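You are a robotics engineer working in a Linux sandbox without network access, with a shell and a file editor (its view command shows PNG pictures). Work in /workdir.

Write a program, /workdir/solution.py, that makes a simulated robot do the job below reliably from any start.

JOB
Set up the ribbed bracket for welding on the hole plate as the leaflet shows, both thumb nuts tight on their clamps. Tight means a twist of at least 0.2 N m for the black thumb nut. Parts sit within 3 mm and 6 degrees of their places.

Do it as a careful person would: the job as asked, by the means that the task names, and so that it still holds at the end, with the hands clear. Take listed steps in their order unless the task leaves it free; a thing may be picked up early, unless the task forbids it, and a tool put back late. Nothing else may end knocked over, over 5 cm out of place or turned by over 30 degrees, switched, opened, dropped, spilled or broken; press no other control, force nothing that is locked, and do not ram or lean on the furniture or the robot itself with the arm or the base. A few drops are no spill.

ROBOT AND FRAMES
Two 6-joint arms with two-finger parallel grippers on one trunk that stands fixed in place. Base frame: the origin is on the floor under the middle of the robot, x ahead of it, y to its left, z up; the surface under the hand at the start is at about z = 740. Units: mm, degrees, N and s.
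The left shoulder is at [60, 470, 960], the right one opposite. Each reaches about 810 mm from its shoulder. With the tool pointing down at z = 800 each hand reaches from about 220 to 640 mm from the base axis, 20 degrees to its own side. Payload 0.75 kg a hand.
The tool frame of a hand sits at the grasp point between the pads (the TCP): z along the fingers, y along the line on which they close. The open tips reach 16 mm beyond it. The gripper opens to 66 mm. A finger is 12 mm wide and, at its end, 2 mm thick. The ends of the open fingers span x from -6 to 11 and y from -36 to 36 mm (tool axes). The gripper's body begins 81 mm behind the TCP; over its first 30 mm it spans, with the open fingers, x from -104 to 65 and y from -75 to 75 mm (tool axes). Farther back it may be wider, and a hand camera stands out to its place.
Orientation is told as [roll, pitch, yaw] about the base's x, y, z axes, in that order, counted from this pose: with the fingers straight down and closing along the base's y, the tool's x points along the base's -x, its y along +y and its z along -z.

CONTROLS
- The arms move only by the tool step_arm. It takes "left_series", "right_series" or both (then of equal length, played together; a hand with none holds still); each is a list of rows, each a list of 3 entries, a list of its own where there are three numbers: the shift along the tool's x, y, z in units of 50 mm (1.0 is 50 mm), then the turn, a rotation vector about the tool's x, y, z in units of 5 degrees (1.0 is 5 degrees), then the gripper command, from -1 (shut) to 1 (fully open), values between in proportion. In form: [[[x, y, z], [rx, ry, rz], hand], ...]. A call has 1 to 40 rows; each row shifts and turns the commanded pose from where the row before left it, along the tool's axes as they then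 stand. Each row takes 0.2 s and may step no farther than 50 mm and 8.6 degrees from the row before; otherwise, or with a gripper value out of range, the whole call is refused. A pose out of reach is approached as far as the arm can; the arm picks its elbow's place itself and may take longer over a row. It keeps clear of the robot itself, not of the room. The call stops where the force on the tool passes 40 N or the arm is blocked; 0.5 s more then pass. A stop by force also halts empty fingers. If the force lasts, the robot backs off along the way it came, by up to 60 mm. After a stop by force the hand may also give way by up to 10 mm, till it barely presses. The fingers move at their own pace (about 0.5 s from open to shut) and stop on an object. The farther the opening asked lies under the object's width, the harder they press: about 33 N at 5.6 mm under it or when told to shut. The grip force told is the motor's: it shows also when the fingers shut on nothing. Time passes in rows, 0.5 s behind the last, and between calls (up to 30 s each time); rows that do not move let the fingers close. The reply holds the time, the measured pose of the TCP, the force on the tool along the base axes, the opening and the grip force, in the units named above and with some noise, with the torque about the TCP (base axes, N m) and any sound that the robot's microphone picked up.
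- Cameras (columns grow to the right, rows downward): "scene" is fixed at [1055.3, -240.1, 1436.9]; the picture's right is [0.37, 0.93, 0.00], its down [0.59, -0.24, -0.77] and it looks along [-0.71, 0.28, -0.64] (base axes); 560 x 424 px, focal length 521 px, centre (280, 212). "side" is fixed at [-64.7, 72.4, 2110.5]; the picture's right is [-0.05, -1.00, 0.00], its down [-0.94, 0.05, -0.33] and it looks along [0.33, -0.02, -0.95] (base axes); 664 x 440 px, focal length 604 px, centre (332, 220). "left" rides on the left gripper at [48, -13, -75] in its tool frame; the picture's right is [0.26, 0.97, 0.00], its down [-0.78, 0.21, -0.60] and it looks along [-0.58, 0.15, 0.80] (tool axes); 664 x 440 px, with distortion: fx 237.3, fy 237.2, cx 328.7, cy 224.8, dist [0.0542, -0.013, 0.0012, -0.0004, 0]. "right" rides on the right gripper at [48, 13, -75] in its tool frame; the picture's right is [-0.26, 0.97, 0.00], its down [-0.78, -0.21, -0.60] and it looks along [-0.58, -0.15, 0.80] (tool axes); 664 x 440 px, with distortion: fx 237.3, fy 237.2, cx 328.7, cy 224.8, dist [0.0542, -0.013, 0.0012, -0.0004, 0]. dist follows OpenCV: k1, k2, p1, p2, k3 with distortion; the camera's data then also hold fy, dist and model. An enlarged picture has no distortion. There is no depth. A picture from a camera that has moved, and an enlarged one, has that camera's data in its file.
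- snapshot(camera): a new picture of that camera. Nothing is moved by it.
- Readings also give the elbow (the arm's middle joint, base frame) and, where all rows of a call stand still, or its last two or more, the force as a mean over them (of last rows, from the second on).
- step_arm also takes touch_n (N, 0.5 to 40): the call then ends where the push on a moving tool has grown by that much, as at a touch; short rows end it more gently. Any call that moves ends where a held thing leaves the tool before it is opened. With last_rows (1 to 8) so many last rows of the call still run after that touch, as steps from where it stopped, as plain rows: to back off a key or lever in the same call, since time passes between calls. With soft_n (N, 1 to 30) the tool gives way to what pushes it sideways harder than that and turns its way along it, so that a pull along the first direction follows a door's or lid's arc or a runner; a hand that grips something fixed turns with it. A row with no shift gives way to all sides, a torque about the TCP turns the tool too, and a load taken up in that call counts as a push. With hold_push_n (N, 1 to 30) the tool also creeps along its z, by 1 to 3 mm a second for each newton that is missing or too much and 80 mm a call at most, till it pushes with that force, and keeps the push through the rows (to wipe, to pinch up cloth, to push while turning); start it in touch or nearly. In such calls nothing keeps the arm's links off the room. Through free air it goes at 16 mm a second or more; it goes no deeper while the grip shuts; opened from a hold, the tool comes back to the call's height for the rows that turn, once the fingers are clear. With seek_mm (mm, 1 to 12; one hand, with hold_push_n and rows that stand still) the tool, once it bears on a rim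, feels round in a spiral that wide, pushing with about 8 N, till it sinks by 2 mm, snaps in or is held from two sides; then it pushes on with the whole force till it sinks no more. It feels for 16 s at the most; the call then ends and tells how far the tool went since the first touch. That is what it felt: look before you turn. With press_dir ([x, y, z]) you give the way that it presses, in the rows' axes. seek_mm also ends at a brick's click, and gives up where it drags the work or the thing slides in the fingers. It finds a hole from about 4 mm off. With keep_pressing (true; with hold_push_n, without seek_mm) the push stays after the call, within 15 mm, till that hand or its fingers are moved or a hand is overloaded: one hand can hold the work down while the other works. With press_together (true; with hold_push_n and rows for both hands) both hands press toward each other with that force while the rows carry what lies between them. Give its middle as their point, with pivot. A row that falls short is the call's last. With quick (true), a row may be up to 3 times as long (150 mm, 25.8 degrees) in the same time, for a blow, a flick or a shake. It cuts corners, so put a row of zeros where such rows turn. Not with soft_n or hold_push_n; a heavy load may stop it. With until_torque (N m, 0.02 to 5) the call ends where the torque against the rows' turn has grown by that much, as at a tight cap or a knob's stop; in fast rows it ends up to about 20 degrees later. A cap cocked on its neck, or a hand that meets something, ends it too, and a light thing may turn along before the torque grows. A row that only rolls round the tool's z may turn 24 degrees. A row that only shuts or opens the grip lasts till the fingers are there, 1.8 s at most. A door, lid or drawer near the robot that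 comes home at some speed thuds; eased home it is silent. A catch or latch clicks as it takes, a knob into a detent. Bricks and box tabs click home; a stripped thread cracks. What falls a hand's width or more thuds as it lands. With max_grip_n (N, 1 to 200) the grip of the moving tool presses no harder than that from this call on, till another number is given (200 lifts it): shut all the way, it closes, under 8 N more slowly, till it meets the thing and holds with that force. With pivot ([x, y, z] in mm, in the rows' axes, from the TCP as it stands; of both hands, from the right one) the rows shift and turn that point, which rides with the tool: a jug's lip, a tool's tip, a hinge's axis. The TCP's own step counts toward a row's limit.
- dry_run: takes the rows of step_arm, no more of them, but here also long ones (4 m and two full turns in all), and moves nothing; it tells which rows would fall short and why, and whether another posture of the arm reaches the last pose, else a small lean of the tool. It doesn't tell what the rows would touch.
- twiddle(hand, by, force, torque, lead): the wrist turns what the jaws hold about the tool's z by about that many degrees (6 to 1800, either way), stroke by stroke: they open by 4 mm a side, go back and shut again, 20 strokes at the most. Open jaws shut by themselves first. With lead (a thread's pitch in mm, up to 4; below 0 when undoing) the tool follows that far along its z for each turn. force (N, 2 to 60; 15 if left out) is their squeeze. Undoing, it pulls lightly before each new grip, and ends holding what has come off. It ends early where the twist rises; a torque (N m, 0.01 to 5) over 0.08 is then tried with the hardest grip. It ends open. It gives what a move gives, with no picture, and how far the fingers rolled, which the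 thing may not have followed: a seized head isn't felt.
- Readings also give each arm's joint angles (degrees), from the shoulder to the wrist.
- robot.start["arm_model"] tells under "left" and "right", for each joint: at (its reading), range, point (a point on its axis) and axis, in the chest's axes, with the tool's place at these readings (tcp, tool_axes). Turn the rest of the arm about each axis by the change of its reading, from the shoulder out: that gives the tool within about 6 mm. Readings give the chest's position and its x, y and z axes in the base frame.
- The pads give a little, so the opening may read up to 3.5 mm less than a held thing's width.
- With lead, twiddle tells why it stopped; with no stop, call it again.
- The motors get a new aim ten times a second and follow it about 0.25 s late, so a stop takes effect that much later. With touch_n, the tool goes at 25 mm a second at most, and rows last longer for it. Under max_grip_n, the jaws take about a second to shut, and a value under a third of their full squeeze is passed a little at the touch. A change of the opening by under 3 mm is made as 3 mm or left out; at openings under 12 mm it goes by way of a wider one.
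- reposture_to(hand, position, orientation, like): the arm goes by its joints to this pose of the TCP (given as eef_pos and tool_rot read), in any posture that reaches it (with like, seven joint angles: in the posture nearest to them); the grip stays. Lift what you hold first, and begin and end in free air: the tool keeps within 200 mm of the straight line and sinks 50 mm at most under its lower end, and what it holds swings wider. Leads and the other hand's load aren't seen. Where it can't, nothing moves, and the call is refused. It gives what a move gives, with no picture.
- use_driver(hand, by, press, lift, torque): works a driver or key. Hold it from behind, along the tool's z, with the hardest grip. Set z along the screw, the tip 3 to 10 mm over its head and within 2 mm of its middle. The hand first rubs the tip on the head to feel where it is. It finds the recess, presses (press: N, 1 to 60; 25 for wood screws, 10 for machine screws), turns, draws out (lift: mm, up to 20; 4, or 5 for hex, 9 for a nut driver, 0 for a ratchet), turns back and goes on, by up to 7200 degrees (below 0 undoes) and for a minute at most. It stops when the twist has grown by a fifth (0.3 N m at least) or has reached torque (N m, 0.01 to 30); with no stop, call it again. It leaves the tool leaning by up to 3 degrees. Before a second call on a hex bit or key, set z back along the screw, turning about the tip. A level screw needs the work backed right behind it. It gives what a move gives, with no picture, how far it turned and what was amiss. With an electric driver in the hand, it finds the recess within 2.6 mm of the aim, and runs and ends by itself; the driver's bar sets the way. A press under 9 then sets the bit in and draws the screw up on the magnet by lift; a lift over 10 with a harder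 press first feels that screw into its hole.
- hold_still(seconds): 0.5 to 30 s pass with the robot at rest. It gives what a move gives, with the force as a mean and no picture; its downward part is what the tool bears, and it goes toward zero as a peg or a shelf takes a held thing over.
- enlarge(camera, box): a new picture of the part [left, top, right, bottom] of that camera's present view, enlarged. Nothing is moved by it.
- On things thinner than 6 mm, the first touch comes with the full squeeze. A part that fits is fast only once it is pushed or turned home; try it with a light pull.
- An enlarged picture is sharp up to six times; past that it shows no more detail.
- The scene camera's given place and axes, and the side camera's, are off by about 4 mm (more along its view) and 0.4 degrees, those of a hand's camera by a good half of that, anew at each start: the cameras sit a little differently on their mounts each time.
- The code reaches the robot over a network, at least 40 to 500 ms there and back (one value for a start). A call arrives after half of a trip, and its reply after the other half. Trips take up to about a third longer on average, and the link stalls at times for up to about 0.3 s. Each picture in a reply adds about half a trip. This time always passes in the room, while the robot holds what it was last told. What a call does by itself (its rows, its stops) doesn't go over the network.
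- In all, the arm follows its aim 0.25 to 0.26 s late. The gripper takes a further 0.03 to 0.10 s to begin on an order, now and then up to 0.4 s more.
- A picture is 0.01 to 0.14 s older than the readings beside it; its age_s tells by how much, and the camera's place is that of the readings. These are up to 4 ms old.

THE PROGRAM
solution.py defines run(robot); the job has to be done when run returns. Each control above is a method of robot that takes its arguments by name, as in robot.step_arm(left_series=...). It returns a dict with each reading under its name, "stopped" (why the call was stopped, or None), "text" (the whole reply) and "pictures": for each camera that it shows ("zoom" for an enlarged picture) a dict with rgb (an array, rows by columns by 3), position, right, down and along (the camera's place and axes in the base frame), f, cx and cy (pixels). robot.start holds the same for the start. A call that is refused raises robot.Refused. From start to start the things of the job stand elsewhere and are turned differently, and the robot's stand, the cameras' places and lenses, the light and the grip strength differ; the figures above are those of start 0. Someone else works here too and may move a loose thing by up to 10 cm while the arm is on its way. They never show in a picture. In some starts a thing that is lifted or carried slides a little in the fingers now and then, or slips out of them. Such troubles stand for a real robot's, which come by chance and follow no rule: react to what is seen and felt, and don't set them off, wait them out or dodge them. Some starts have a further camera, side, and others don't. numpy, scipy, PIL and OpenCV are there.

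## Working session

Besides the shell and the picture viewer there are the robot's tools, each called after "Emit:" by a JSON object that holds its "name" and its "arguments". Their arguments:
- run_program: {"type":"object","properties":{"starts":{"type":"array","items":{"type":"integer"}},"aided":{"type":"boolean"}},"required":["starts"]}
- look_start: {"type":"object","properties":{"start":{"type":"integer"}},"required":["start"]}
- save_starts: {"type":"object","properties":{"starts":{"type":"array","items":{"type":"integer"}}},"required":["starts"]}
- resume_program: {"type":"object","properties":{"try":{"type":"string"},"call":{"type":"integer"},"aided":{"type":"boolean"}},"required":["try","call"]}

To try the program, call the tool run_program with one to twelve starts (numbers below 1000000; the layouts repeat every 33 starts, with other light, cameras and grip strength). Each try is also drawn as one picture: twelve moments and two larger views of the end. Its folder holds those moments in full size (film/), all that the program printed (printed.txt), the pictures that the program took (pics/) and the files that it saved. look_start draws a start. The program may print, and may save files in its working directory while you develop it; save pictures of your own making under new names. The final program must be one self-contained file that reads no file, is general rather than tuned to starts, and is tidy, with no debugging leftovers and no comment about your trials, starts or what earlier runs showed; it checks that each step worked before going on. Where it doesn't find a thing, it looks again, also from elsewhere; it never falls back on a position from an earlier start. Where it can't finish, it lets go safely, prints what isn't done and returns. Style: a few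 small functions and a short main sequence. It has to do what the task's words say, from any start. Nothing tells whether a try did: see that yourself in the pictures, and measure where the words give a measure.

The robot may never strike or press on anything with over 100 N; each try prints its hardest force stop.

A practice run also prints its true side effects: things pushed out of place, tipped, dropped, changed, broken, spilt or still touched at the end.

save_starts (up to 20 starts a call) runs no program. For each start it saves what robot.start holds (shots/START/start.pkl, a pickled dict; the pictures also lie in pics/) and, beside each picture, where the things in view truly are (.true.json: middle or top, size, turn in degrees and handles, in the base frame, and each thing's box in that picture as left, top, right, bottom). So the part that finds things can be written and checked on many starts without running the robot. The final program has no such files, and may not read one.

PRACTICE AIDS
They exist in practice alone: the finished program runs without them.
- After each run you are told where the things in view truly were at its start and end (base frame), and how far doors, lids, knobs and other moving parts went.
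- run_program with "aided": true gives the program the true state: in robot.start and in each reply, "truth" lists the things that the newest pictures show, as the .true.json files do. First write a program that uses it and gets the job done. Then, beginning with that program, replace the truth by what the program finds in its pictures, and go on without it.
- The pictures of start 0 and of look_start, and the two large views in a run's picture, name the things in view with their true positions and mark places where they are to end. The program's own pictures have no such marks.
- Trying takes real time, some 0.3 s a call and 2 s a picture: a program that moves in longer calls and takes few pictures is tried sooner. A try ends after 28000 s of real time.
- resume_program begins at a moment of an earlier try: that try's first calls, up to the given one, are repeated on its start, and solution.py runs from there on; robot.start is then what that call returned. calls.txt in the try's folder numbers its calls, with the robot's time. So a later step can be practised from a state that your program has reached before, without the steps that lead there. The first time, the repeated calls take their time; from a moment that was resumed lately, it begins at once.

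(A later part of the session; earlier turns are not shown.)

View /workdir/tmp/a.png

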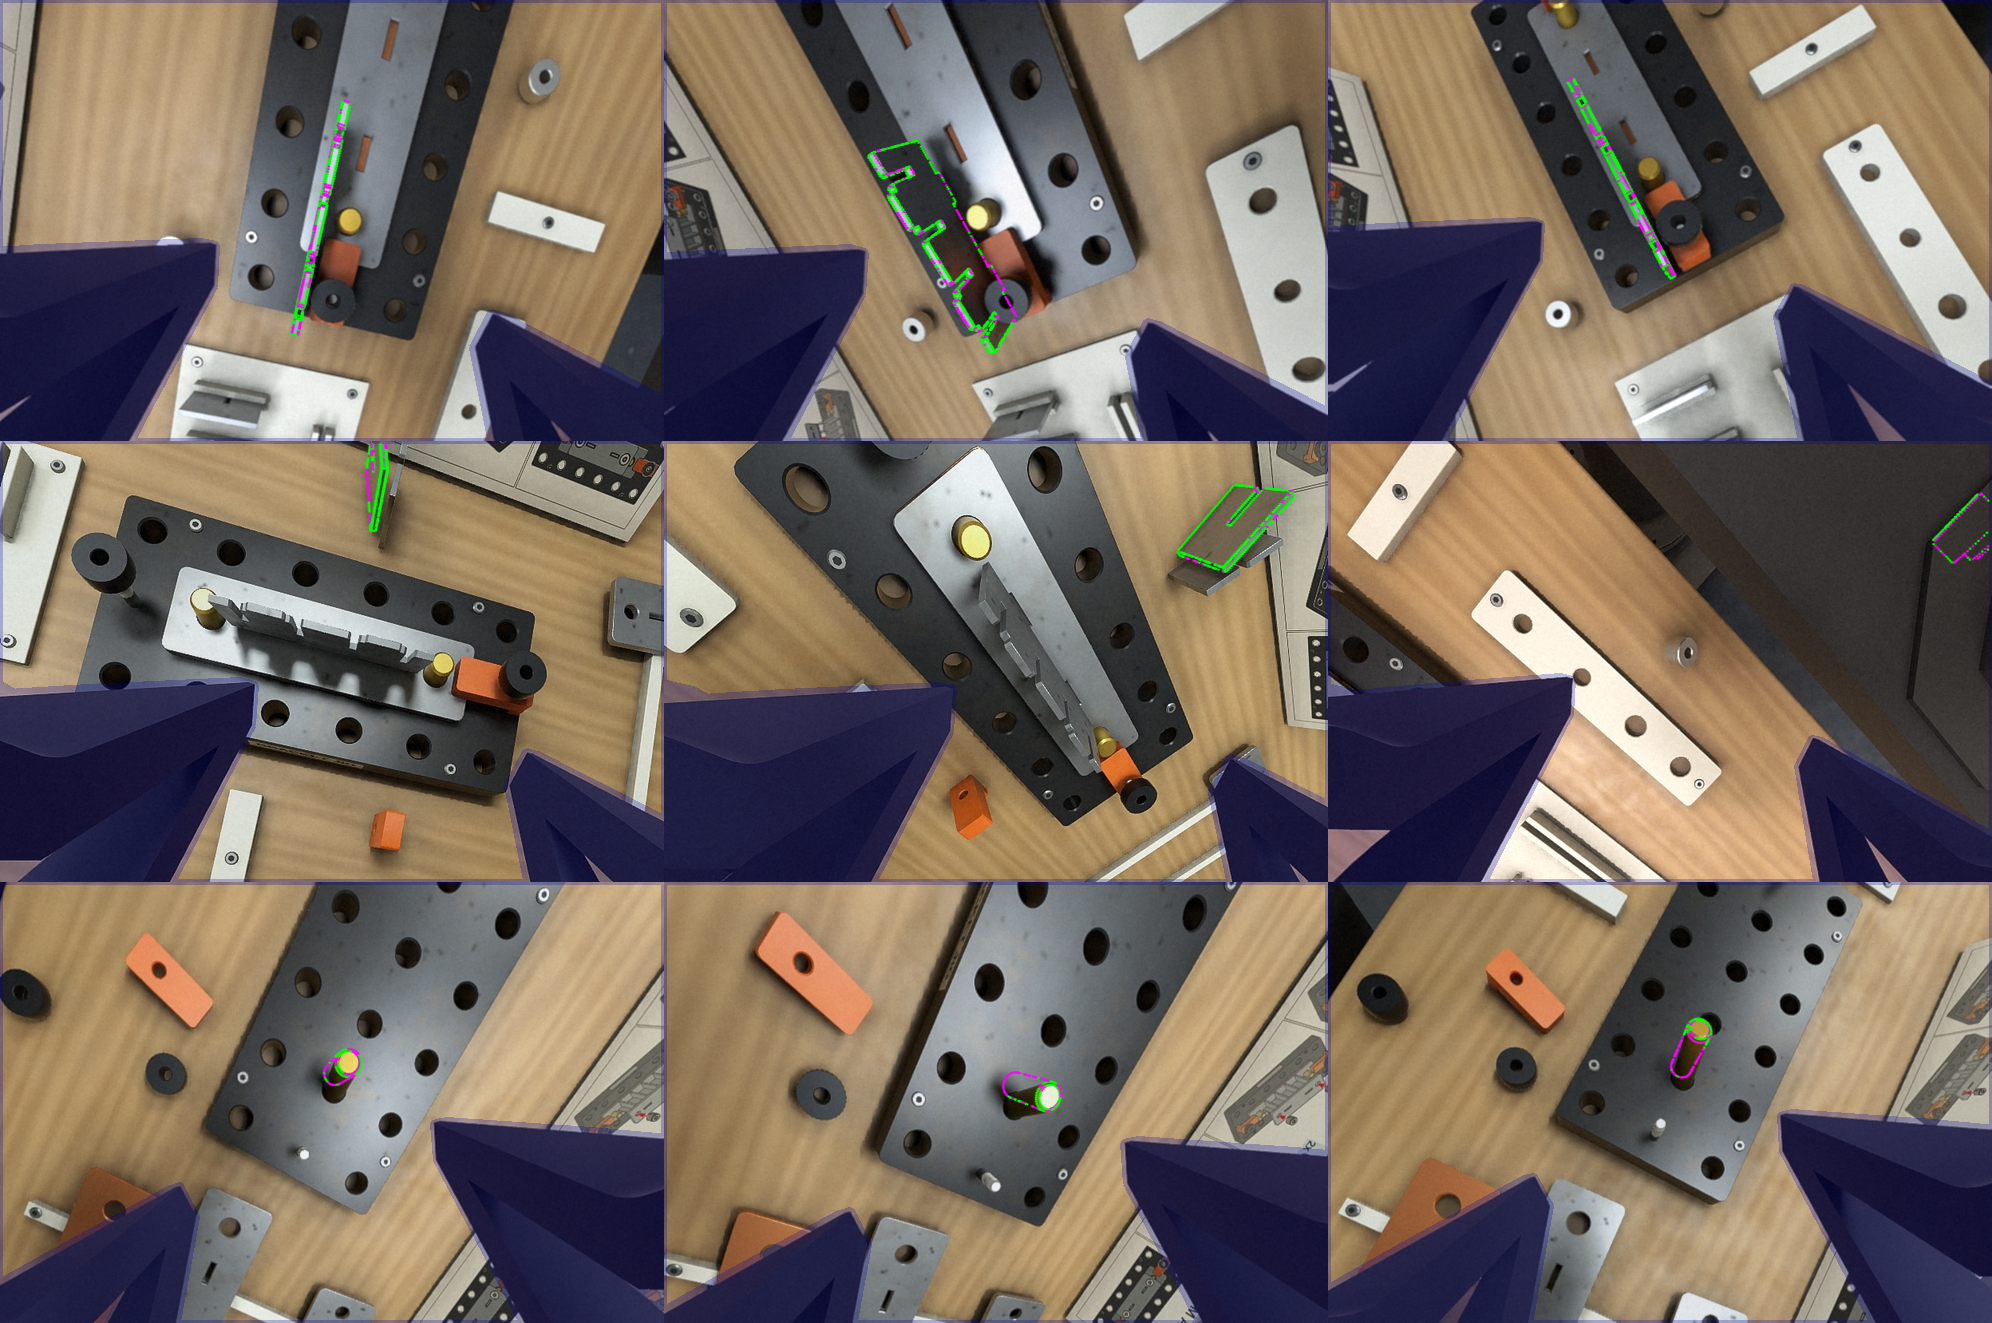

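```bash
cd /workdir; ls; wc -l src/*; cat tmp/o1.txt | tail -60
```

```text
__pycache__
build.py
dev.py
exp
kin.py
lg.sh
mont.py
ov.py
pics
rp.py
runs
shots
solution.py
src
start0
tmp
   215 src/a_geometry.py
   277 src/b_things.py
   230 src/c_vision.py
   324 src/d_arm.py
   225 src/e_cell.py
   136 src/f_find.py
   200 src/g_plan.py
   519 src/h_job.py
   206 src/z_debug.py
  2332 total
031_52:576 truth <[58, 356, 5] y0.0 t0> <[65, 281, -7] y0.0 t64> <[1, -17, 34] y0.0 t0> <[1, -49, 34] y180.0 t0>
   True 9.3s 0.39 [ 62. 307.   3.] [-0.  0.  1.] | 0.39 [ 57. 229.   3.] [-0.  0.  1.] | 0.34 [ 59. 306.  68.] [-0. -0.  1.] | 0.31 [-55. 271.   3.] [-0.   0.1  1. ] | 0.31 [-55. 268.   3.] [-0.   0.1  1. ] |
   False 35.9s 0.51 [-17. 306.  18.] [0.2 0.  1. ] | 0.51 [-17. 304.  17.] [0.2 0.  1. ] | 0.47 [ 50. 237.  18.] [-0.   0.2  1. ] | 0.46 [-23. 295.  -6.] [0. 1. 0.] | 0.45 [-16. 306.  21.] [-0. -1. -0.] |
031_40:637 truth <[58, 356, 5] y0.0 t0> <[58, 314, 5] y0.0 t7> <[62, 288, 2] y0.0 t70> <[136, -8, 2] y101.0 t90>
   True 8.2s 0.60 [ 57. 318.   5.] [ 0. -0.  1.] | 0.48 [ 60. 262.   3.] [-0. -0.  1.] | 0.40 [ 57. 223.  -4.] [-0. -0.  1.] | 0.38 [ 62. 263.  26.] [-0. -0.  1.] | 0.36 [207. 132.   3.] [-0.   0.1  1. ] |
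031_40:876 truth <[58, 356, 5] y0.0 t0> <[130, -23, 0] y-2.0 t180> <[62, 19, 27] y77.0 t90> <[139, -7, 2] y-69.0 t90>
   True 6.2s 0.57 [139.  -7.  -0.] [-1.  -0.3  0. ] | 0.56 [130. -23.  -1.] [0. 0. 1.] | 0.55 [130. -23.  -1.] [0. 0. 1.] | 0.51 [129. -22.  -1.] [-0. -0. -1.] | 0.26 [-78.  10.   8.] [-0.1  0.   1. ] |
031_51:515 truth <[58, 356, 5] y0.0 t0> <[58, 312, 5] y0.0 t0> <[58, 268, 5] y0.0 t0> <[64, 11, 2] y-122.0 t91>
   True 6.6s 0.27 [173.  36.  -7.] [0. 0. 1.] | 0.26 [173.  35.  -7.] [0.1 0.1 1. ] | 0.26 [  1. -48.  34.] [-0. -0.  1.] | 0.26 [80.  1. -9.] [0.1 0.  1. ] | 0.24 [ 165. -124.   -9.] [0. 0. 1.] |
   False 31.0s 0.27 [173.  36.  -6.] [0.  0.1 1. ] | 0.27 [80.  0. -8.] [0. 0. 1.] | 0.26 [80.  0. -8.] [0. 0. 1.] | 0.25 [ 55. 226.   7.] [-0.  0.  1.] | 0.25 [  1. -48.  34.] [-0. -0.  1.] |
031_51:701 truth <[19, 174, -6] y150.0 t95> <[1, 16, 34] y-180.0 t0> <[1, -16, 34] y180.0 t0> <[1, -48, 34] y0.0 t0>
   True 7.4s 0.54 [ 19. 181. -19.] [0.5 0.8 0.1] | 0.54 [ 19. 181. -19.] [0.5 0.8 0.1] | 0.53 [ 19. 181. -19.] [0.5 0.8 0.1] | 0.43 [ 18. 180. -19.] [-0.5 -0.8 -0.1] | 0.34 [ 57. 222.  -8.] [-0. -0.  1.] |
031_52:453 truth <[58, 356, 5] y0.0 t0> <[58, 312, 5] y0.0 t0> <[58, 268, 5] y0.0 t0> <[14, 194, -13] y96.0 t88>
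   True 6.5s 0.36 [-71.  68.   5.] [ 0.2 -0.   1. ] | 0.35 [-74.  65.  -6.] [ 0.2 -0.   1. ] | 0.32 [ 61. 225.  -7.] [-0. -0.  1.] | 0.28 [-75. 105. -10.] [-0.   0.1  1. ] | 0.24 [-117.  191.  -14.] [-0. -1. -0.] |
```

```bash
cd /workdir; cat src/a_geometry.py src/b_things.py
```

```text
"""Sets up the ribbed bracket on the hole plate, as the leaflet shows.

Things are found by laying edge models of them on camera pictures. All poses are 4 x 4 matrices in the station's
frame: origin in the middle of the hole plate's top, x away from the robot, y along the plate, z up; mm and degrees.
"""
import copy
import itertools
import re
from contextlib import suppress
from functools import partial

import cv2
import numpy as np
from numpy.linalg import inv, norm
from scipy.spatial import ConvexHull, cKDTree
from scipy.spatial.transform import Rotation

# ---------------------------------------------------------------- poses

UP = np.array([0.0, 0.0, 1.0])
SAME = np.eye(4)


def rot(vector):
    return Rotation.from_rotvec(np.radians(vector)).as_matrix()


def rotvec(matrix):
    return np.degrees(Rotation.from_matrix(matrix).as_rotvec())


def frame(axes=np.eye(3), origin=(0, 0, 0)):
    pose = np.eye(4)
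    pose[:3, :3], pose[:3, 3] = axes, origin
    return pose


def shift(*offset):
    return frame(origin=offset)


def turn(axis, degrees):
    """A turn about axis 0, 1 or 2; an array of angles gives an array of turns."""
    radians, i, j = np.radians(degrees), (axis + 1) % 3, (axis + 2) % 3
    pose = np.tile(SAME, (*np.shape(radians), 1, 1))
    pose[..., i, i] = pose[..., j, j] = np.cos(radians)
    pose[..., j, i], pose[..., i, j] = np.sin(radians), -np.sin(radians)
    return pose


def apply(pose, points):
    """The points moved by a pose, or by each of an array of poses."""
    origin = pose[..., None, :3, 3] if pose.ndim > 2 else pose[:3, 3]
    return np.asarray(points, float) @ np.swapaxes(pose[..., :3, :3], -1, -2) + origin


def unit(vectors):
    return vectors / np.maximum(norm(vectors, axis=-1, keepdims=True), 1e-9)


def motion(step, about=np.zeros(3)):
    """The motion of a step (shift, rotation vector) that turns about the given point."""
    return frame(rot(step[3:]), about + step[:3]) @ shift(*-about)


def gap(start, end):
    """The step (shift, rotation vector) that leads from one pose to another."""
    return np.r_[end[:3, 3] - start[:3, 3], rotvec(end[:3, :3] @ start[:3, :3].T)]


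def angle(a, b):
    return np.degrees(np.arccos(np.clip((a * b).sum(-1), -1, 1)))


def ramp(value, start, full):
    """0 up to start, 1 at full, and growing on from there."""
    return np.maximum((value - start) / (full - start), 0)


def doubt(shifts, turns, axes=SAME):
    """A spread: one column for each way in which a pose may be off by one sigma, along and about the given axes."""
    return np.kron(np.eye(2), axes[:3, :3]) * np.r_[np.broadcast_to(shifts, 3), np.broadcast_to(turns, 3)]


# ---------------------------------------------------------------- shapes

def outline(length, width, radius=0.0, x=0.0, y=0.0):
    """A rectangle with rounded corners, anticlockwise."""
    steps = np.linspace(0, 90, 7) if radius else [45]
    return np.array([(x + sx * (length / 2 - radius) + radius * np.cos(np.radians(90 * k + a)),
                      y + sy * (width / 2 - radius) + radius * np.sin(np.radians(90 * k + a)))
                     for k, (sx, sy) in enumerate([(1, 1), (-1, 1), (-1, -1), (1, -1)]) for a in steps])


def circle(diameter, x=0.0, y=0.0):
    a = np.linspace(0, 2 * np.pi, 40, endpoint=False)
    return np.c_[x + diameter / 2 * np.cos(a), y + diameter / 2 * np.sin(a)]


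def side_normals(loop):
    along = unit(np.roll(loop, -1, 0) - loop)
    return np.c_[along[:, 1], -along[:, 0], np.zeros(len(loop))]


def inset(loop, by):
    after = side_normals(loop)[:, :2]
    before = np.roll(after, 1, 0)
    return loop - by * (after + before) / (1 + (after * before).sum(1, keepdims=True))


class Slab:
    """Loops (points, lower chamfer, upper chamfer) extruded from z0 to z1; all but the first are holes."""
    CELL, RIM = 0.2, 8.0

    def __init__(self, loops, z0, z1, place=SAME):
        self.loops = [(p if i == 0 else p[::-1], lo, hi) for i, (p, lo, hi) in enumerate(loops)]
        self.z0, self.z1, self.place = z0, z1, place
        self.low, self.high = np.r_[loops[0][0].min(0), z0], np.r_[loops[0][0].max(0), z1]
        self.fields = [self.field([inset(p, (lo, 0, hi)[k]) for p, lo, hi in self.loops]) for k in range(3)]

    def field(self, loops):
        size = np.ceil((self.high - self.low + 2 * self.RIM)[:2] / self.CELL).astype(int) + 1
        solid = np.zeros(size[::-1], np.uint8)
        corners = [np.round((p - self.low[:2] + self.RIM) / self.CELL * 16).astype(np.int32) for p in loops]
        cv2.fillPoly(solid, corners, 1, shift=4)
        return (cv2.distanceTransform(1 - solid, cv2.DIST_L2, 5) - cv2.distanceTransform(solid, cv2.DIST_L2, 5)) * self.CELL

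    def distance(self, points):
        """Signed distance of points given in the slab's own frame."""
        flat = points[..., :2] - self.low[:2] + self.RIM
        near = np.clip(flat, 0, (np.array(self.fields[0].shape[::-1]) - 1) * self.CELL)
        col, row = np.moveaxis(np.round(near / self.CELL).astype(int), -1, 0)
        lower, middle, upper = (f[row, col] for f in self.fields)
        under, over = self.z0 - points[..., 2], points[..., 2] - self.z1
        return np.maximum.reduce([middle + norm(flat - near, axis=-1), under, over,
                                  (lower + under) * 0.707, (upper + over) * 0.707])

    def hides(self, points, eye):
        """Which of the points it hides from the eye (both in its own frame)."""
        rays = eye - points + 1e-9
        a, b = (self.low - points) / rays, (self.high - points) / rays
        enter, leave = np.minimum(a, b).max(1).clip(0), np.maximum(a, b).min(1).clip(None, 1)
        hidden = enter < leave
        share = enter[hidden, None] + (leave - enter)[hidden, None] * np.linspace(0.12, 0.995, 14) ** 2
        hidden[hidden] = (self.distance(points[hidden, None] + share[..., None] * rays[hidden, None]) < -0.05).any(1)
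        return hidden

    def solid(self):
        """Points that fill it, 2 mm apart at most."""
        axes = [np.linspace(lo + 0.2, hi - 0.2, int((hi - lo) / 2) + 2) for lo, hi in zip(self.low, self.high)]
        points = np.stack(np.meshgrid(*axes), -1).reshape(-1, 3)
        return apply(self.place, points[self.distance(points) < 0.4])

    def edges(self, spacing):
        """Samples of its edges, as rows of: point, tangent, the two faces' normals, 1 for a crease."""
        rows = []
        for loop, lo, hi in self.loops:
            walls = side_normals(loop)
            for z, chamfer, cap in ((self.z0, lo, -UP), (self.z1, hi, UP)):
                caps, bevels = np.tile(cap, (len(loop), 1)), unit(walls + cap)
                rims = [(0, 0, walls, caps)] if not chamfer else [(chamfer, 0, bevels, caps), (0, chamfer, walls, bevels)]
                for inward, back, first, second in rims:
                    rows.append(rim_samples(inset(loop, inward), z - cap[2] * back, first, second, spacing))
            height = self.z1 - hi - self.z0 - lo
            count = max(1, round(height / spacing))
            for z in self.z0 + lo + height * (np.arange(count) + 0.5) / count:
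                before = np.roll(walls, 1, 0)
                rows.append(np.c_[loop, np.full(len(loop), z), np.tile(UP, (len(loop), 1)), walls, before,
                                  (walls * before).sum(1) < 0.85])
        rows = np.vstack(rows)
        axes = [rows[:, k:k + 3] @ self.place[:3, :3].T for k in (3, 6, 9)]
        return np.c_[apply(self.place, rows[:, :3]), *axes, rows[:, 12]]


def rim_samples(loop, z, first, second, spacing):
    sides = np.roll(loop, -1, 0) - loop
    lengths = norm(sides, axis=1)
    ends = np.cumsum(lengths)
    count = max(12, round(ends[-1] / spacing))
    at = (np.arange(count) + 0.37) * ends[-1] / count
    k = np.searchsorted(ends, at)
    points = loop[k] + unit(sides[k]) * (at - ends[k] + lengths[k])[:, None]
    return np.c_[points, np.full(count, z), unit(sides[k]), np.zeros(count), first[k], second[k], np.ones(count)]


class Shape:
    """A rigid body made of slabs."""

    def __init__(self, *slabs, spacing=1.2):
        self.slabs = slabs
        self.edges = np.vstack([slab.edges(spacing) for slab in slabs])
        self.solid = np.vstack([slab.solid() for slab in slabs])
        self.corners = self.edges[ConvexHull(self.edges[:, :3]).vertices, :3]
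        self.middle = self.solid.mean(0)
        self.radius = norm(self.corners - self.middle, axis=1).max()

    def distance(self, points):
        return np.min([slab.distance(apply(inv(slab.place), points)) for slab in self.slabs], axis=0)

    def hides(self, pose, points, eye):
        backs = [inv(pose @ slab.place) for slab in self.slabs]
        return np.any([slab.hides(apply(b, points), apply(b, eye)) for slab, b in zip(self.slabs, backs)], axis=0)


def hull_points(corners, spacing):
    """Points that cover the surface of the corners' convex hull."""
    points = [corners]
    for a, b, c in corners[ConvexHull(corners).simplices]:
        count = int(norm([a - b, b - c, c - a], axis=1).max() / spacing) + 1
        shares = np.array([(i, j) for i in range(count + 1) for j in range(count + 1 - i)]) / count
        points.append(a + shares @ [b - a, c - a])
    points = np.vstack(points)
    return points[np.unique(np.round(points / spacing), axis=0, return_index=True)[1]]


# ---------------------------------------------------------------- the gripper (tool axes)

TIP = np.array([3.0, 0.0, 16.0])
OPEN = 66.0
FINGER = [(16, -2, 8, 0, 3), (-15, -13.5, 14.5, 3, 16.5), (-34, -21, 19, 4.8, 22), (-43, -26, 28, 5.7, 24),
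          (-53, -30, 29, 6.5, 25), (-72, -25, 22, 7, 26)]  # sections: z, x from, x to, y from, y to
BODY = [([(-26, -72), (24, -72), (32, -94), (32, -101), (-36, -101), (-36, -94)], 76),
        ([(-40, -100), (-104, -92), (-116, -118), (-74, -139), (-40, -133)], 25),
        ([(20, -86), (46, -75), (57, -69), (66, -84), (52, -93), (20, -93)], 22),
        ([(-36, -101), (20, -101), (38, -135), (38, -200), (-30, -200)], 32)]  # outlines in x and z, half widths
FINGER_BLOCKS = [(np.array([(x, side * y, z) for z, *span in pair for x in span[:2] for y in span[2:]], float), side)
                 for pair in zip(FINGER, FINGER[1:]) for side in (-1, 1)]
BLOCKS = FINGER_BLOCKS + [(np.array([(x, y, z) for x, z in loop for y in (-half, half)], float), 0) for loop, half in BODY]
SKIN = np.vstack([np.c_[points, np.full(len(points), side)] for corners, side in BLOCKS
                  for points in [hull_points(corners, np.interp(corners[:, 2].max(), [-100, -30, 16], [18, 10, 4]))]])
SKIN_ROOM = np.minimum((TIP[2] - SKIN[:, 2]) * 0.06, 6)


def gripper_skin(opening):
    """Points on the gripper at an opening, or at each of an array of openings."""
    return SKIN[:, :3] + np.multiply.outer(opening, np.outer(SKIN[:, 3], [0, 0.5, 0]))


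HULL = gripper_skin(OPEN)[ConvexHull(gripper_skin(OPEN)).vertices]


class Fingertips:
    """The edges of the open fingertips that the hand's own camera sees; it can be fitted like a Shape."""

    def __init__(self):
        lines = [((7.8, 0, 16), (-1.6, 0, 16), 12), ((-1.6, 0, 16), (-21.9, 5.6, -40), 50), ((7.8, 3.1, 16), (14.2, 16.4, -15), 30)]
        rows = []
        for side, (start, end, count) in itertools.product((-1, 1), lines):
            start, end = ((np.array(p) + [0, OPEN / 2, 0]) * [1, side, 1] for p in (start, end))
            rows += [np.r_[start + share * (end - start), unit(end - start), UP, -UP, 1] for share in np.linspace(0.08, 0.92, count)]
        self.edges = np.array(rows)

    def hides(self, pose, points, eye):
        return np.zeros(len(points), bool)


# ---------------------------------------------------------------- the station and the parts

TABLE = -25.0
ACROSS, BOTH_WAYS = turn(2, 90), turn(2, [90, -90])
ON_EDGE = turn(0, 90)
DOWN = turn(1, 180)
STUD_HEIGHT = 28.6

HOLE_PLATE = Shape(Slab([(outline(140, 290, 5), 0, 0)] + [(circle(16.3, x, y), 0, 1.05) for x in (-50, 0, 50)
                                                          for y in range(-125, 126, 50) if x or abs(y) < 100], TABLE, 0),
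                   *(Slab([(circle(8, 0, y), 0, 1.1)], 0, STUD_HEIGHT) for y in (-125, 125)), spacing=2)
RACK_SLOTS = {"web": [shift(-20, 290, -15.5) @ ACROSS], "rib": [shift(58, 290 + y, -20) for y in (-66, -22, 22, 66)]}
FURNITURE = [(25, 290, 150, 200, 5), (-20, 290, 14, 112, 24), *((58, 290 + y, 58, 14, 22) for y in (-66, -22, 22, 66)),
             (-140, 220, 44, 220, 10), (-150, 35.5, 93, 19, 10), (-15, -265, 300, 16, 10), (-15, -355, 300, 16, 10)]  # x, y, sizes
FURNITURE_BLOCKS = [np.array([(*corner, TABLE + z) for corner in outline(length, width, 0, x, y) for z in (0, height)])
                    for x, y, length, width, height in FURNITURE]
LEAFLET_BLOCK = np.array([(x, y, z) for x, z in ((230, TABLE), (330, TABLE), (350, 200)) for y in (-260, 260)])
TABLE_AREA = np.array([(-250, -560), (290, 560)])


def plate_shape(length, thickness, hole, hole_at, slotted):
    holes = [(circle(hole, x), 0.75, 0.75) for x in (-hole_at, hole_at)]
    slots = [(outline(20.4, 4.4, 0, x), 0.75, 0.75) for x in (-32, 32) if slotted]
    return Shape(Slab([(outline(length, 56, 5), 0, 0), *holes, *slots], 0, thickness), spacing=1.6)


def sheet_shape(half):
    """An upright sheet, 4 mm thick, from the right half of its outline."""
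    half = np.array(half, float)
    return Shape(Slab([(np.vstack([half, half[::-1] * [-1, 1]]), 0.15, 0.15)], -1.95, 1.95, ON_EDGE))


def web_shape():
    tab = [(22, 0), (22, -3.5), (23, -4.5), (41, -4.5), (42, -3.5), (42, 0)]
    slot = [(3.7, 50), (2.3, 48.6), (2.3, 24.7), (-2.3, 24.7), (-2.3, 48.6), (-3.7, 50)]
    return sheet_shape([*tab, (62, 0), (62, 50), *((48 + x, z) for x, z in slot), *((x, 50 - z) for x, z in tab[::-1]),
                        *((16 + x, z) for x, z in slot)])


class Grasp:
    """A way to hold a part: the tool's pose in the part's frame, the width held and what speaks against it.

    With a roll, the tool comes at the part askew, and the part tilts into line as the fingers close.
    """

    def __init__(self, point, closing, pitch, depth, width, cost, slack=13, roll=0):
        self.pose, self.approach = (shift(*point) @ closing @ turn(0, askew) @ turn(1, pitch) @ DOWN @ shift(*(depth * UP - TIP))
                                    for askew in (0, roll))
        self.point, self.width, self.cost = np.array(point, float), width, cost
        self.opening = min(width + slack, OPEN)

    def slipped(self, pose):
        """The same grasp with the tool in another pose on the part."""
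        grasp = copy.copy(self)
        grasp.pose = grasp.approach = pose
        return grasp


def pinches(point, width, depth=3.0, closing=SAME, cost=0.0, pitches=range(-180, 180, 10)):
    """Grasps that close along the y of the closing axes, leaning about that line by each of the pitches."""
    return [Grasp(point, closing, pitch, depth, width, cost) for pitch in pitches]


def nips(top, width, closing=SAME):
    """Shallow, leaning grasps at a part's top, for where the fingers have no room to get further down."""
    return [Grasp(top + higher * UP, closing, side * pitch, 4.5, width, 3 + higher, 9)
            for higher in (-2.5, 0, 2) for side in (-1, 1) for pitch in range(25, 56, 5)]


def edge_pinches(point, width, thickness, closing=SAME, cost=0.0):
    """Grasps across a plate from the z side of the closing axes, the fingertips level with its far face or past it."""
    return [Grasp(point, closing, pitch, (thickness / 2 + past - 5 * abs(np.sin(lean))) / np.cos(lean), width, cost + shallow, 16)
            for pitch in range(-55, 56, 5) for lean in [np.radians(pitch)] for past, shallow in ((-0.6, 3), (3, 0.5), (5.5, 0))]


class Kind:
    """What is known of a kind of part.

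    turns: its symmetries; rests: the attitudes in which it can lie, the usual one first; entry: the height over its
    place at which it meets its mate; play: the sideways error allowed there; drop: how far it may slide down by itself;
    holes: the middles of the holes in its upper face.
    """

    def __init__(self, name, shape, mass, tint, turns, rests, grasps, entry, play, drop=0.0, holes=()):
        self.name, self.shape, self.mass, self.tint, self.turns = name, shape, mass, tint, np.array(turns)
        self.entry, self.play, self.drop, self.holes = entry, play, drop, np.reshape(holes, (-1, 3))
        self.flat = shape.radius > 35
        self.rests = [shift(*-apply(rest, shape.middle)[:2], -apply(rest, shape.corners)[:, 2].min()) @ rest for rest in rests]
        self.height = apply(self.rests[0], shape.corners)[:, 2].max()
        self.grasps = [grasp for grasp in grasps if self.admits(grasp)]
        self.costs = np.array([grasp.cost for grasp in self.grasps])

    def admits(self, grasp):
        skin = apply(grasp.pose, gripper_skin(grasp.width + 3))
        return (self.shape.distance(skin) > 0.3 + SKIN_ROOM * (SKIN[:, 3] == 0)).all()


def plate_kind(name, length, thickness, hole, hole_at, mass, tint, entry, play, drop):
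    grasps = [grasp for x in (0, -7, 7, -14, 14, -24, 24)
              for grasp in edge_pinches((x, 0, thickness / 2), 56, thickness, cost=(x / 12) ** 2)]
    return Kind(name, plate_shape(length, thickness, hole, hole_at, tint == "steel"), mass, tint, HALF_TURNS, [SAME], grasps,
                entry, play, drop, holes=[(x, 0, thickness) for x in (-hole_at, hole_at)])


def sheet_grasps(places, spans):
    """Grasps by the faces at the given places, and by the edges (closing axes, width) for a sheet that lies flat."""
    faces = [grasp for x, z in places
             for grasp in pinches((x, 0, z), 4, 5, cost=abs(x) / 30, pitches=np.arange(-90, 91, 5) + 180 * (z < 25))]
    return faces + [grasp for closing, width in spans for side in (0, 180)
                    for grasp in edge_pinches((0, 0, 25), width, 4, ON_EDGE @ turn(0, side) @ closing, cost=3)[::3]]


def round_grasps(diameter, middle, top):
    askew = [Grasp((top - lower) * UP, turn(2, yaw), side * pitch, 4.5, diameter, 7 - lower, 8, roll) for lower in (0, 2)
             for yaw in (0, 7.5) for side in (-1, 1) for pitch in range(30, 51, 5) for roll in (-10, 10)]
    return (pinches(middle * UP, diameter, pitches=range(-110, 111, 5)) + pinches((top - 8) * UP, diameter, pitches=range(115, 246, 5))
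            + nips(top * UP, diameter) + askew)


def clamp_grasps():
    """Grasps across the strap clamp's width, length and thickness."""
    return (pinches((6, 0, 15.5), 24, 3) + pinches((6, 0, 15.5), 24, 3, turn(2, 180)) + nips(np.array([6, 0, 21]), 24)
            + [grasp for closing in HALF_TURNS for grasp in pinches((6, 0, 12), 24, 3, closing, 1, range(120, 241, 10))]
            + [grasp for closing in BOTH_WAYS for z in (15, 17.5) for grasp in pinches((8.5, 0, z), 55, 2, closing, 3)]
            + [grasp for side in (90, -90) for grasp in pinches((10, 0, 15), 12, 3, turn(0, side), cost=3)])


HALF_TURNS = turn(2, [0, 180])
SPINS = turn(2, np.arange(0, 360, 15))
LYING, UPTURNED = turn(1, 90), turn(1, 180)
FLAT = turn(0, 90)

PIN = Kind("locating pin", Shape(Slab([(circle(16), 1.5, 1.5)], 0, 52)), 0.08, "brass",
           [*SPINS, *(shift(0, 0, 52) @ UPTURNED @ SPINS)], [SAME, LYING], pinches((0, 0, 40), 16, 4), 25, 1.4, drop=4)
COPPER = plate_kind("copper plate", 200, 4, 16.5, 75, 0.39, "copper", 27, 1.4, 6)
FOOT = plate_kind("foot plate", 200, 5, 16.5, 75, 0.41, "steel", 23, 1.4, 6)
TOP = plate_kind("top plate", 150, 6, 12.5, 59, 0.37, "steel", 4.5, 0.8, 0)
CLAMP = Kind("strap clamp", Shape(Slab([(outline(55, 24, 3, 8.5), 0, 0), (circle(8.5), 0.6, 0.6)], 9, 21),
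                                  Slab([(outline(8.5, 22, 0, -14.5), 0, 0)], 0, 9)), 0.1, "orange",
             [SAME], [turn(1, 11), turn(0, 90), turn(0, -90), UPTURNED, turn(1, -90)],
             clamp_grasps(), STUD_HEIGHT - 9, 1.1, 6, holes=[(0, 0, 21)])
NUT = Kind("thumb nut", Shape(Slab([(circle(27.4), 0, 0), (circle(8.4), 0, 0.5)], 5, 16),
                              Slab([(circle(18), 0, 0), (circle(8.4), 0.5, 0)], 0, 5)), 0.04, "black",
           SPINS, [SAME, LYING, UPTURNED], round_grasps(27.4, 11, 16), STUD_HEIGHT - 21, 0.8, holes=[(0, 0, 16)])
WEB = Kind("web", web_shape(), 0.19, "steel", HALF_TURNS, [FLAT, SAME, LYING],
           sheet_grasps([(0, 35), (-30, 37), (30, 37)], [(SAME, 50)]), 4.5, 0.8)
RIB = Kind("rib", sheet_shape([(2.3, 25.3), (2.3, 1.4), (3.7, 0), (27, 0), (27, 50)]), 0.08, "steel", HALF_TURNS,
           [FLAT, SAME, LYING, UPTURNED],
           sheet_grasps([(0, 39), (-13, 39), (13, 39), (-15, 11), (15, 11)], [(SAME, 50), *((way, 54) for way in BOTH_WAYS)]), 50, 1.0)
BOSS = Kind("weld boss", Shape(Slab([(circle(22), 0, 0.8), (circle(8), 0, 0.6)], 0, 14),
                               Slab([(circle(12), 1.2, 0), (circle(8), 0.3, 0)], -6, 0)), 0.04, "steel",
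            SPINS, [SAME, LYING, UPTURNED], round_grasps(22, 8, 14), 6, 1.0, holes=[(0, 0, 14)])

FLIPS = {kind: [motion(np.r_[0, 0, 0, vector], np.array(point)) for vector in vectors]  # turns that keep the outline
         for kind, point, vectors in ((NUT, (0, 0, 10.5), [(0, 180, 0)]), (BOSS, (0, 0, 7), [(0, 180, 0)]),
                                      (CLAMP, (8.5, 0, 15), 180 * np.eye(3)), (RIB, (0, 0, 25), np.outer([90, 180, 270], [0, 1, 0])))}
TELLTALES = {NUT: Shape(NUT.shape.slabs[1]), BOSS: Shape(BOSS.shape.slabs[1]), RIB: sheet_shape([(2.3, 0), (2.3, 25.3)]),
             CLAMP: Shape(CLAMP.shape.slabs[1], Slab([(circle(9.4), 0, 0)], 9, 21))}  # a collar, the slot, the heel and the hole

LEAFLET = [(PIN, [shift(0, y, TABLE) for y in (-75, 75)]),
           (COPPER, [ACROSS]),
           (FOOT, [shift(0, 0, 4) @ ACROSS]),
           (CLAMP, [shift(0, -125, 0) @ ACROSS, shift(0, 125, 0) @ inv(ACROSS)]),
           (NUT, [shift(0, y, 21) for y in (-125, 125)]),
           (WEB, [shift(0, 0, 9) @ ACROSS]),
           (RIB, [shift(0, y, 9) for y in (-48, -16, 16, 48)]),
           (TOP, [shift(0, 0, 59) @ ACROSS]),
           (BOSS, [shift(0, y, 65) for y in (-59, 59)])]


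class Part:
    """One part: its pose (None while it is lost), the pose that it was lost from, and the place that it is fitted in."""

    def __init__(self, kind):
        self.kind, self.failures, self.tight = kind, 0, False
        self.pose = self.last_pose = self.place = None

    def lose(self):
        self.pose, self.last_pose = None, self.pose if self.last_pose is None else self.last_pose

    def ground(self):
        """Raise a pose that was measured as reaching into the table."""
        if self.pose is not None:
            self.pose = shift(0, 0, max(TABLE - apply(self.pose, self.kind.shape.corners)[:, 2].min(), 0)) @ self.pose

    @property
    def body(self):
        return self.kind.shape, self.pose

    @property
    def middle(self):
        return apply(self.pose, self.kind.shape.middle)


def spins_freely(kind, pose):
    return len(kind.turns) > 2 and abs(pose[2, 2]) > 0.95


def on_edge(kind, pose):
    return kind in (WEB, RIB) and abs(pose[2, 1]) < 0.5


def in_rack(kind, pose):
    return any(max(misfit(kind, pose, slot)) < 12 for slot in RACK_SLOTS.get(kind.name, ()))


def nearest_twin(kind, place, pose):
    """Of the poses that count as the place, the one nearest to the given pose."""
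    twin = min(place @ kind.turns, key=lambda twin: norm(gap(twin, pose)[3:]))
    return twin @ turn(2, gap(SAME, inv(twin) @ pose)[5]) if spins_freely(kind, twin) else twin


def misfit(kind, pose, place):
    """How far a part's corners are from where they are in the place: sideways, and in height."""
    offsets = abs(apply(pose, kind.shape.corners) - apply(nearest_twin(kind, place, pose), kind.shape.corners))
    return norm(offsets[:, :2], axis=1).max(), offsets[:, 2].max()


def sits(part, place):
    return max(misfit(part.kind, part.pose, place)) < 2.5


def engaged(part, place):
    """Whether a part is on or in its mate, so that it only has to be pushed or screwed further down."""
    sideways, upward = (np.inf, np.inf) if place is None else misfit(part.kind, part.pose, place)
    return sideways < 4 and upward < part.kind.entry + (3 if part.kind is NUT else -6)


class Mishap(Exception):
    """A step did not go as planned."""


class Halt(Mishap):
    """The robot has stopped a move at so low a force that it may have been the joints' friction."""
```

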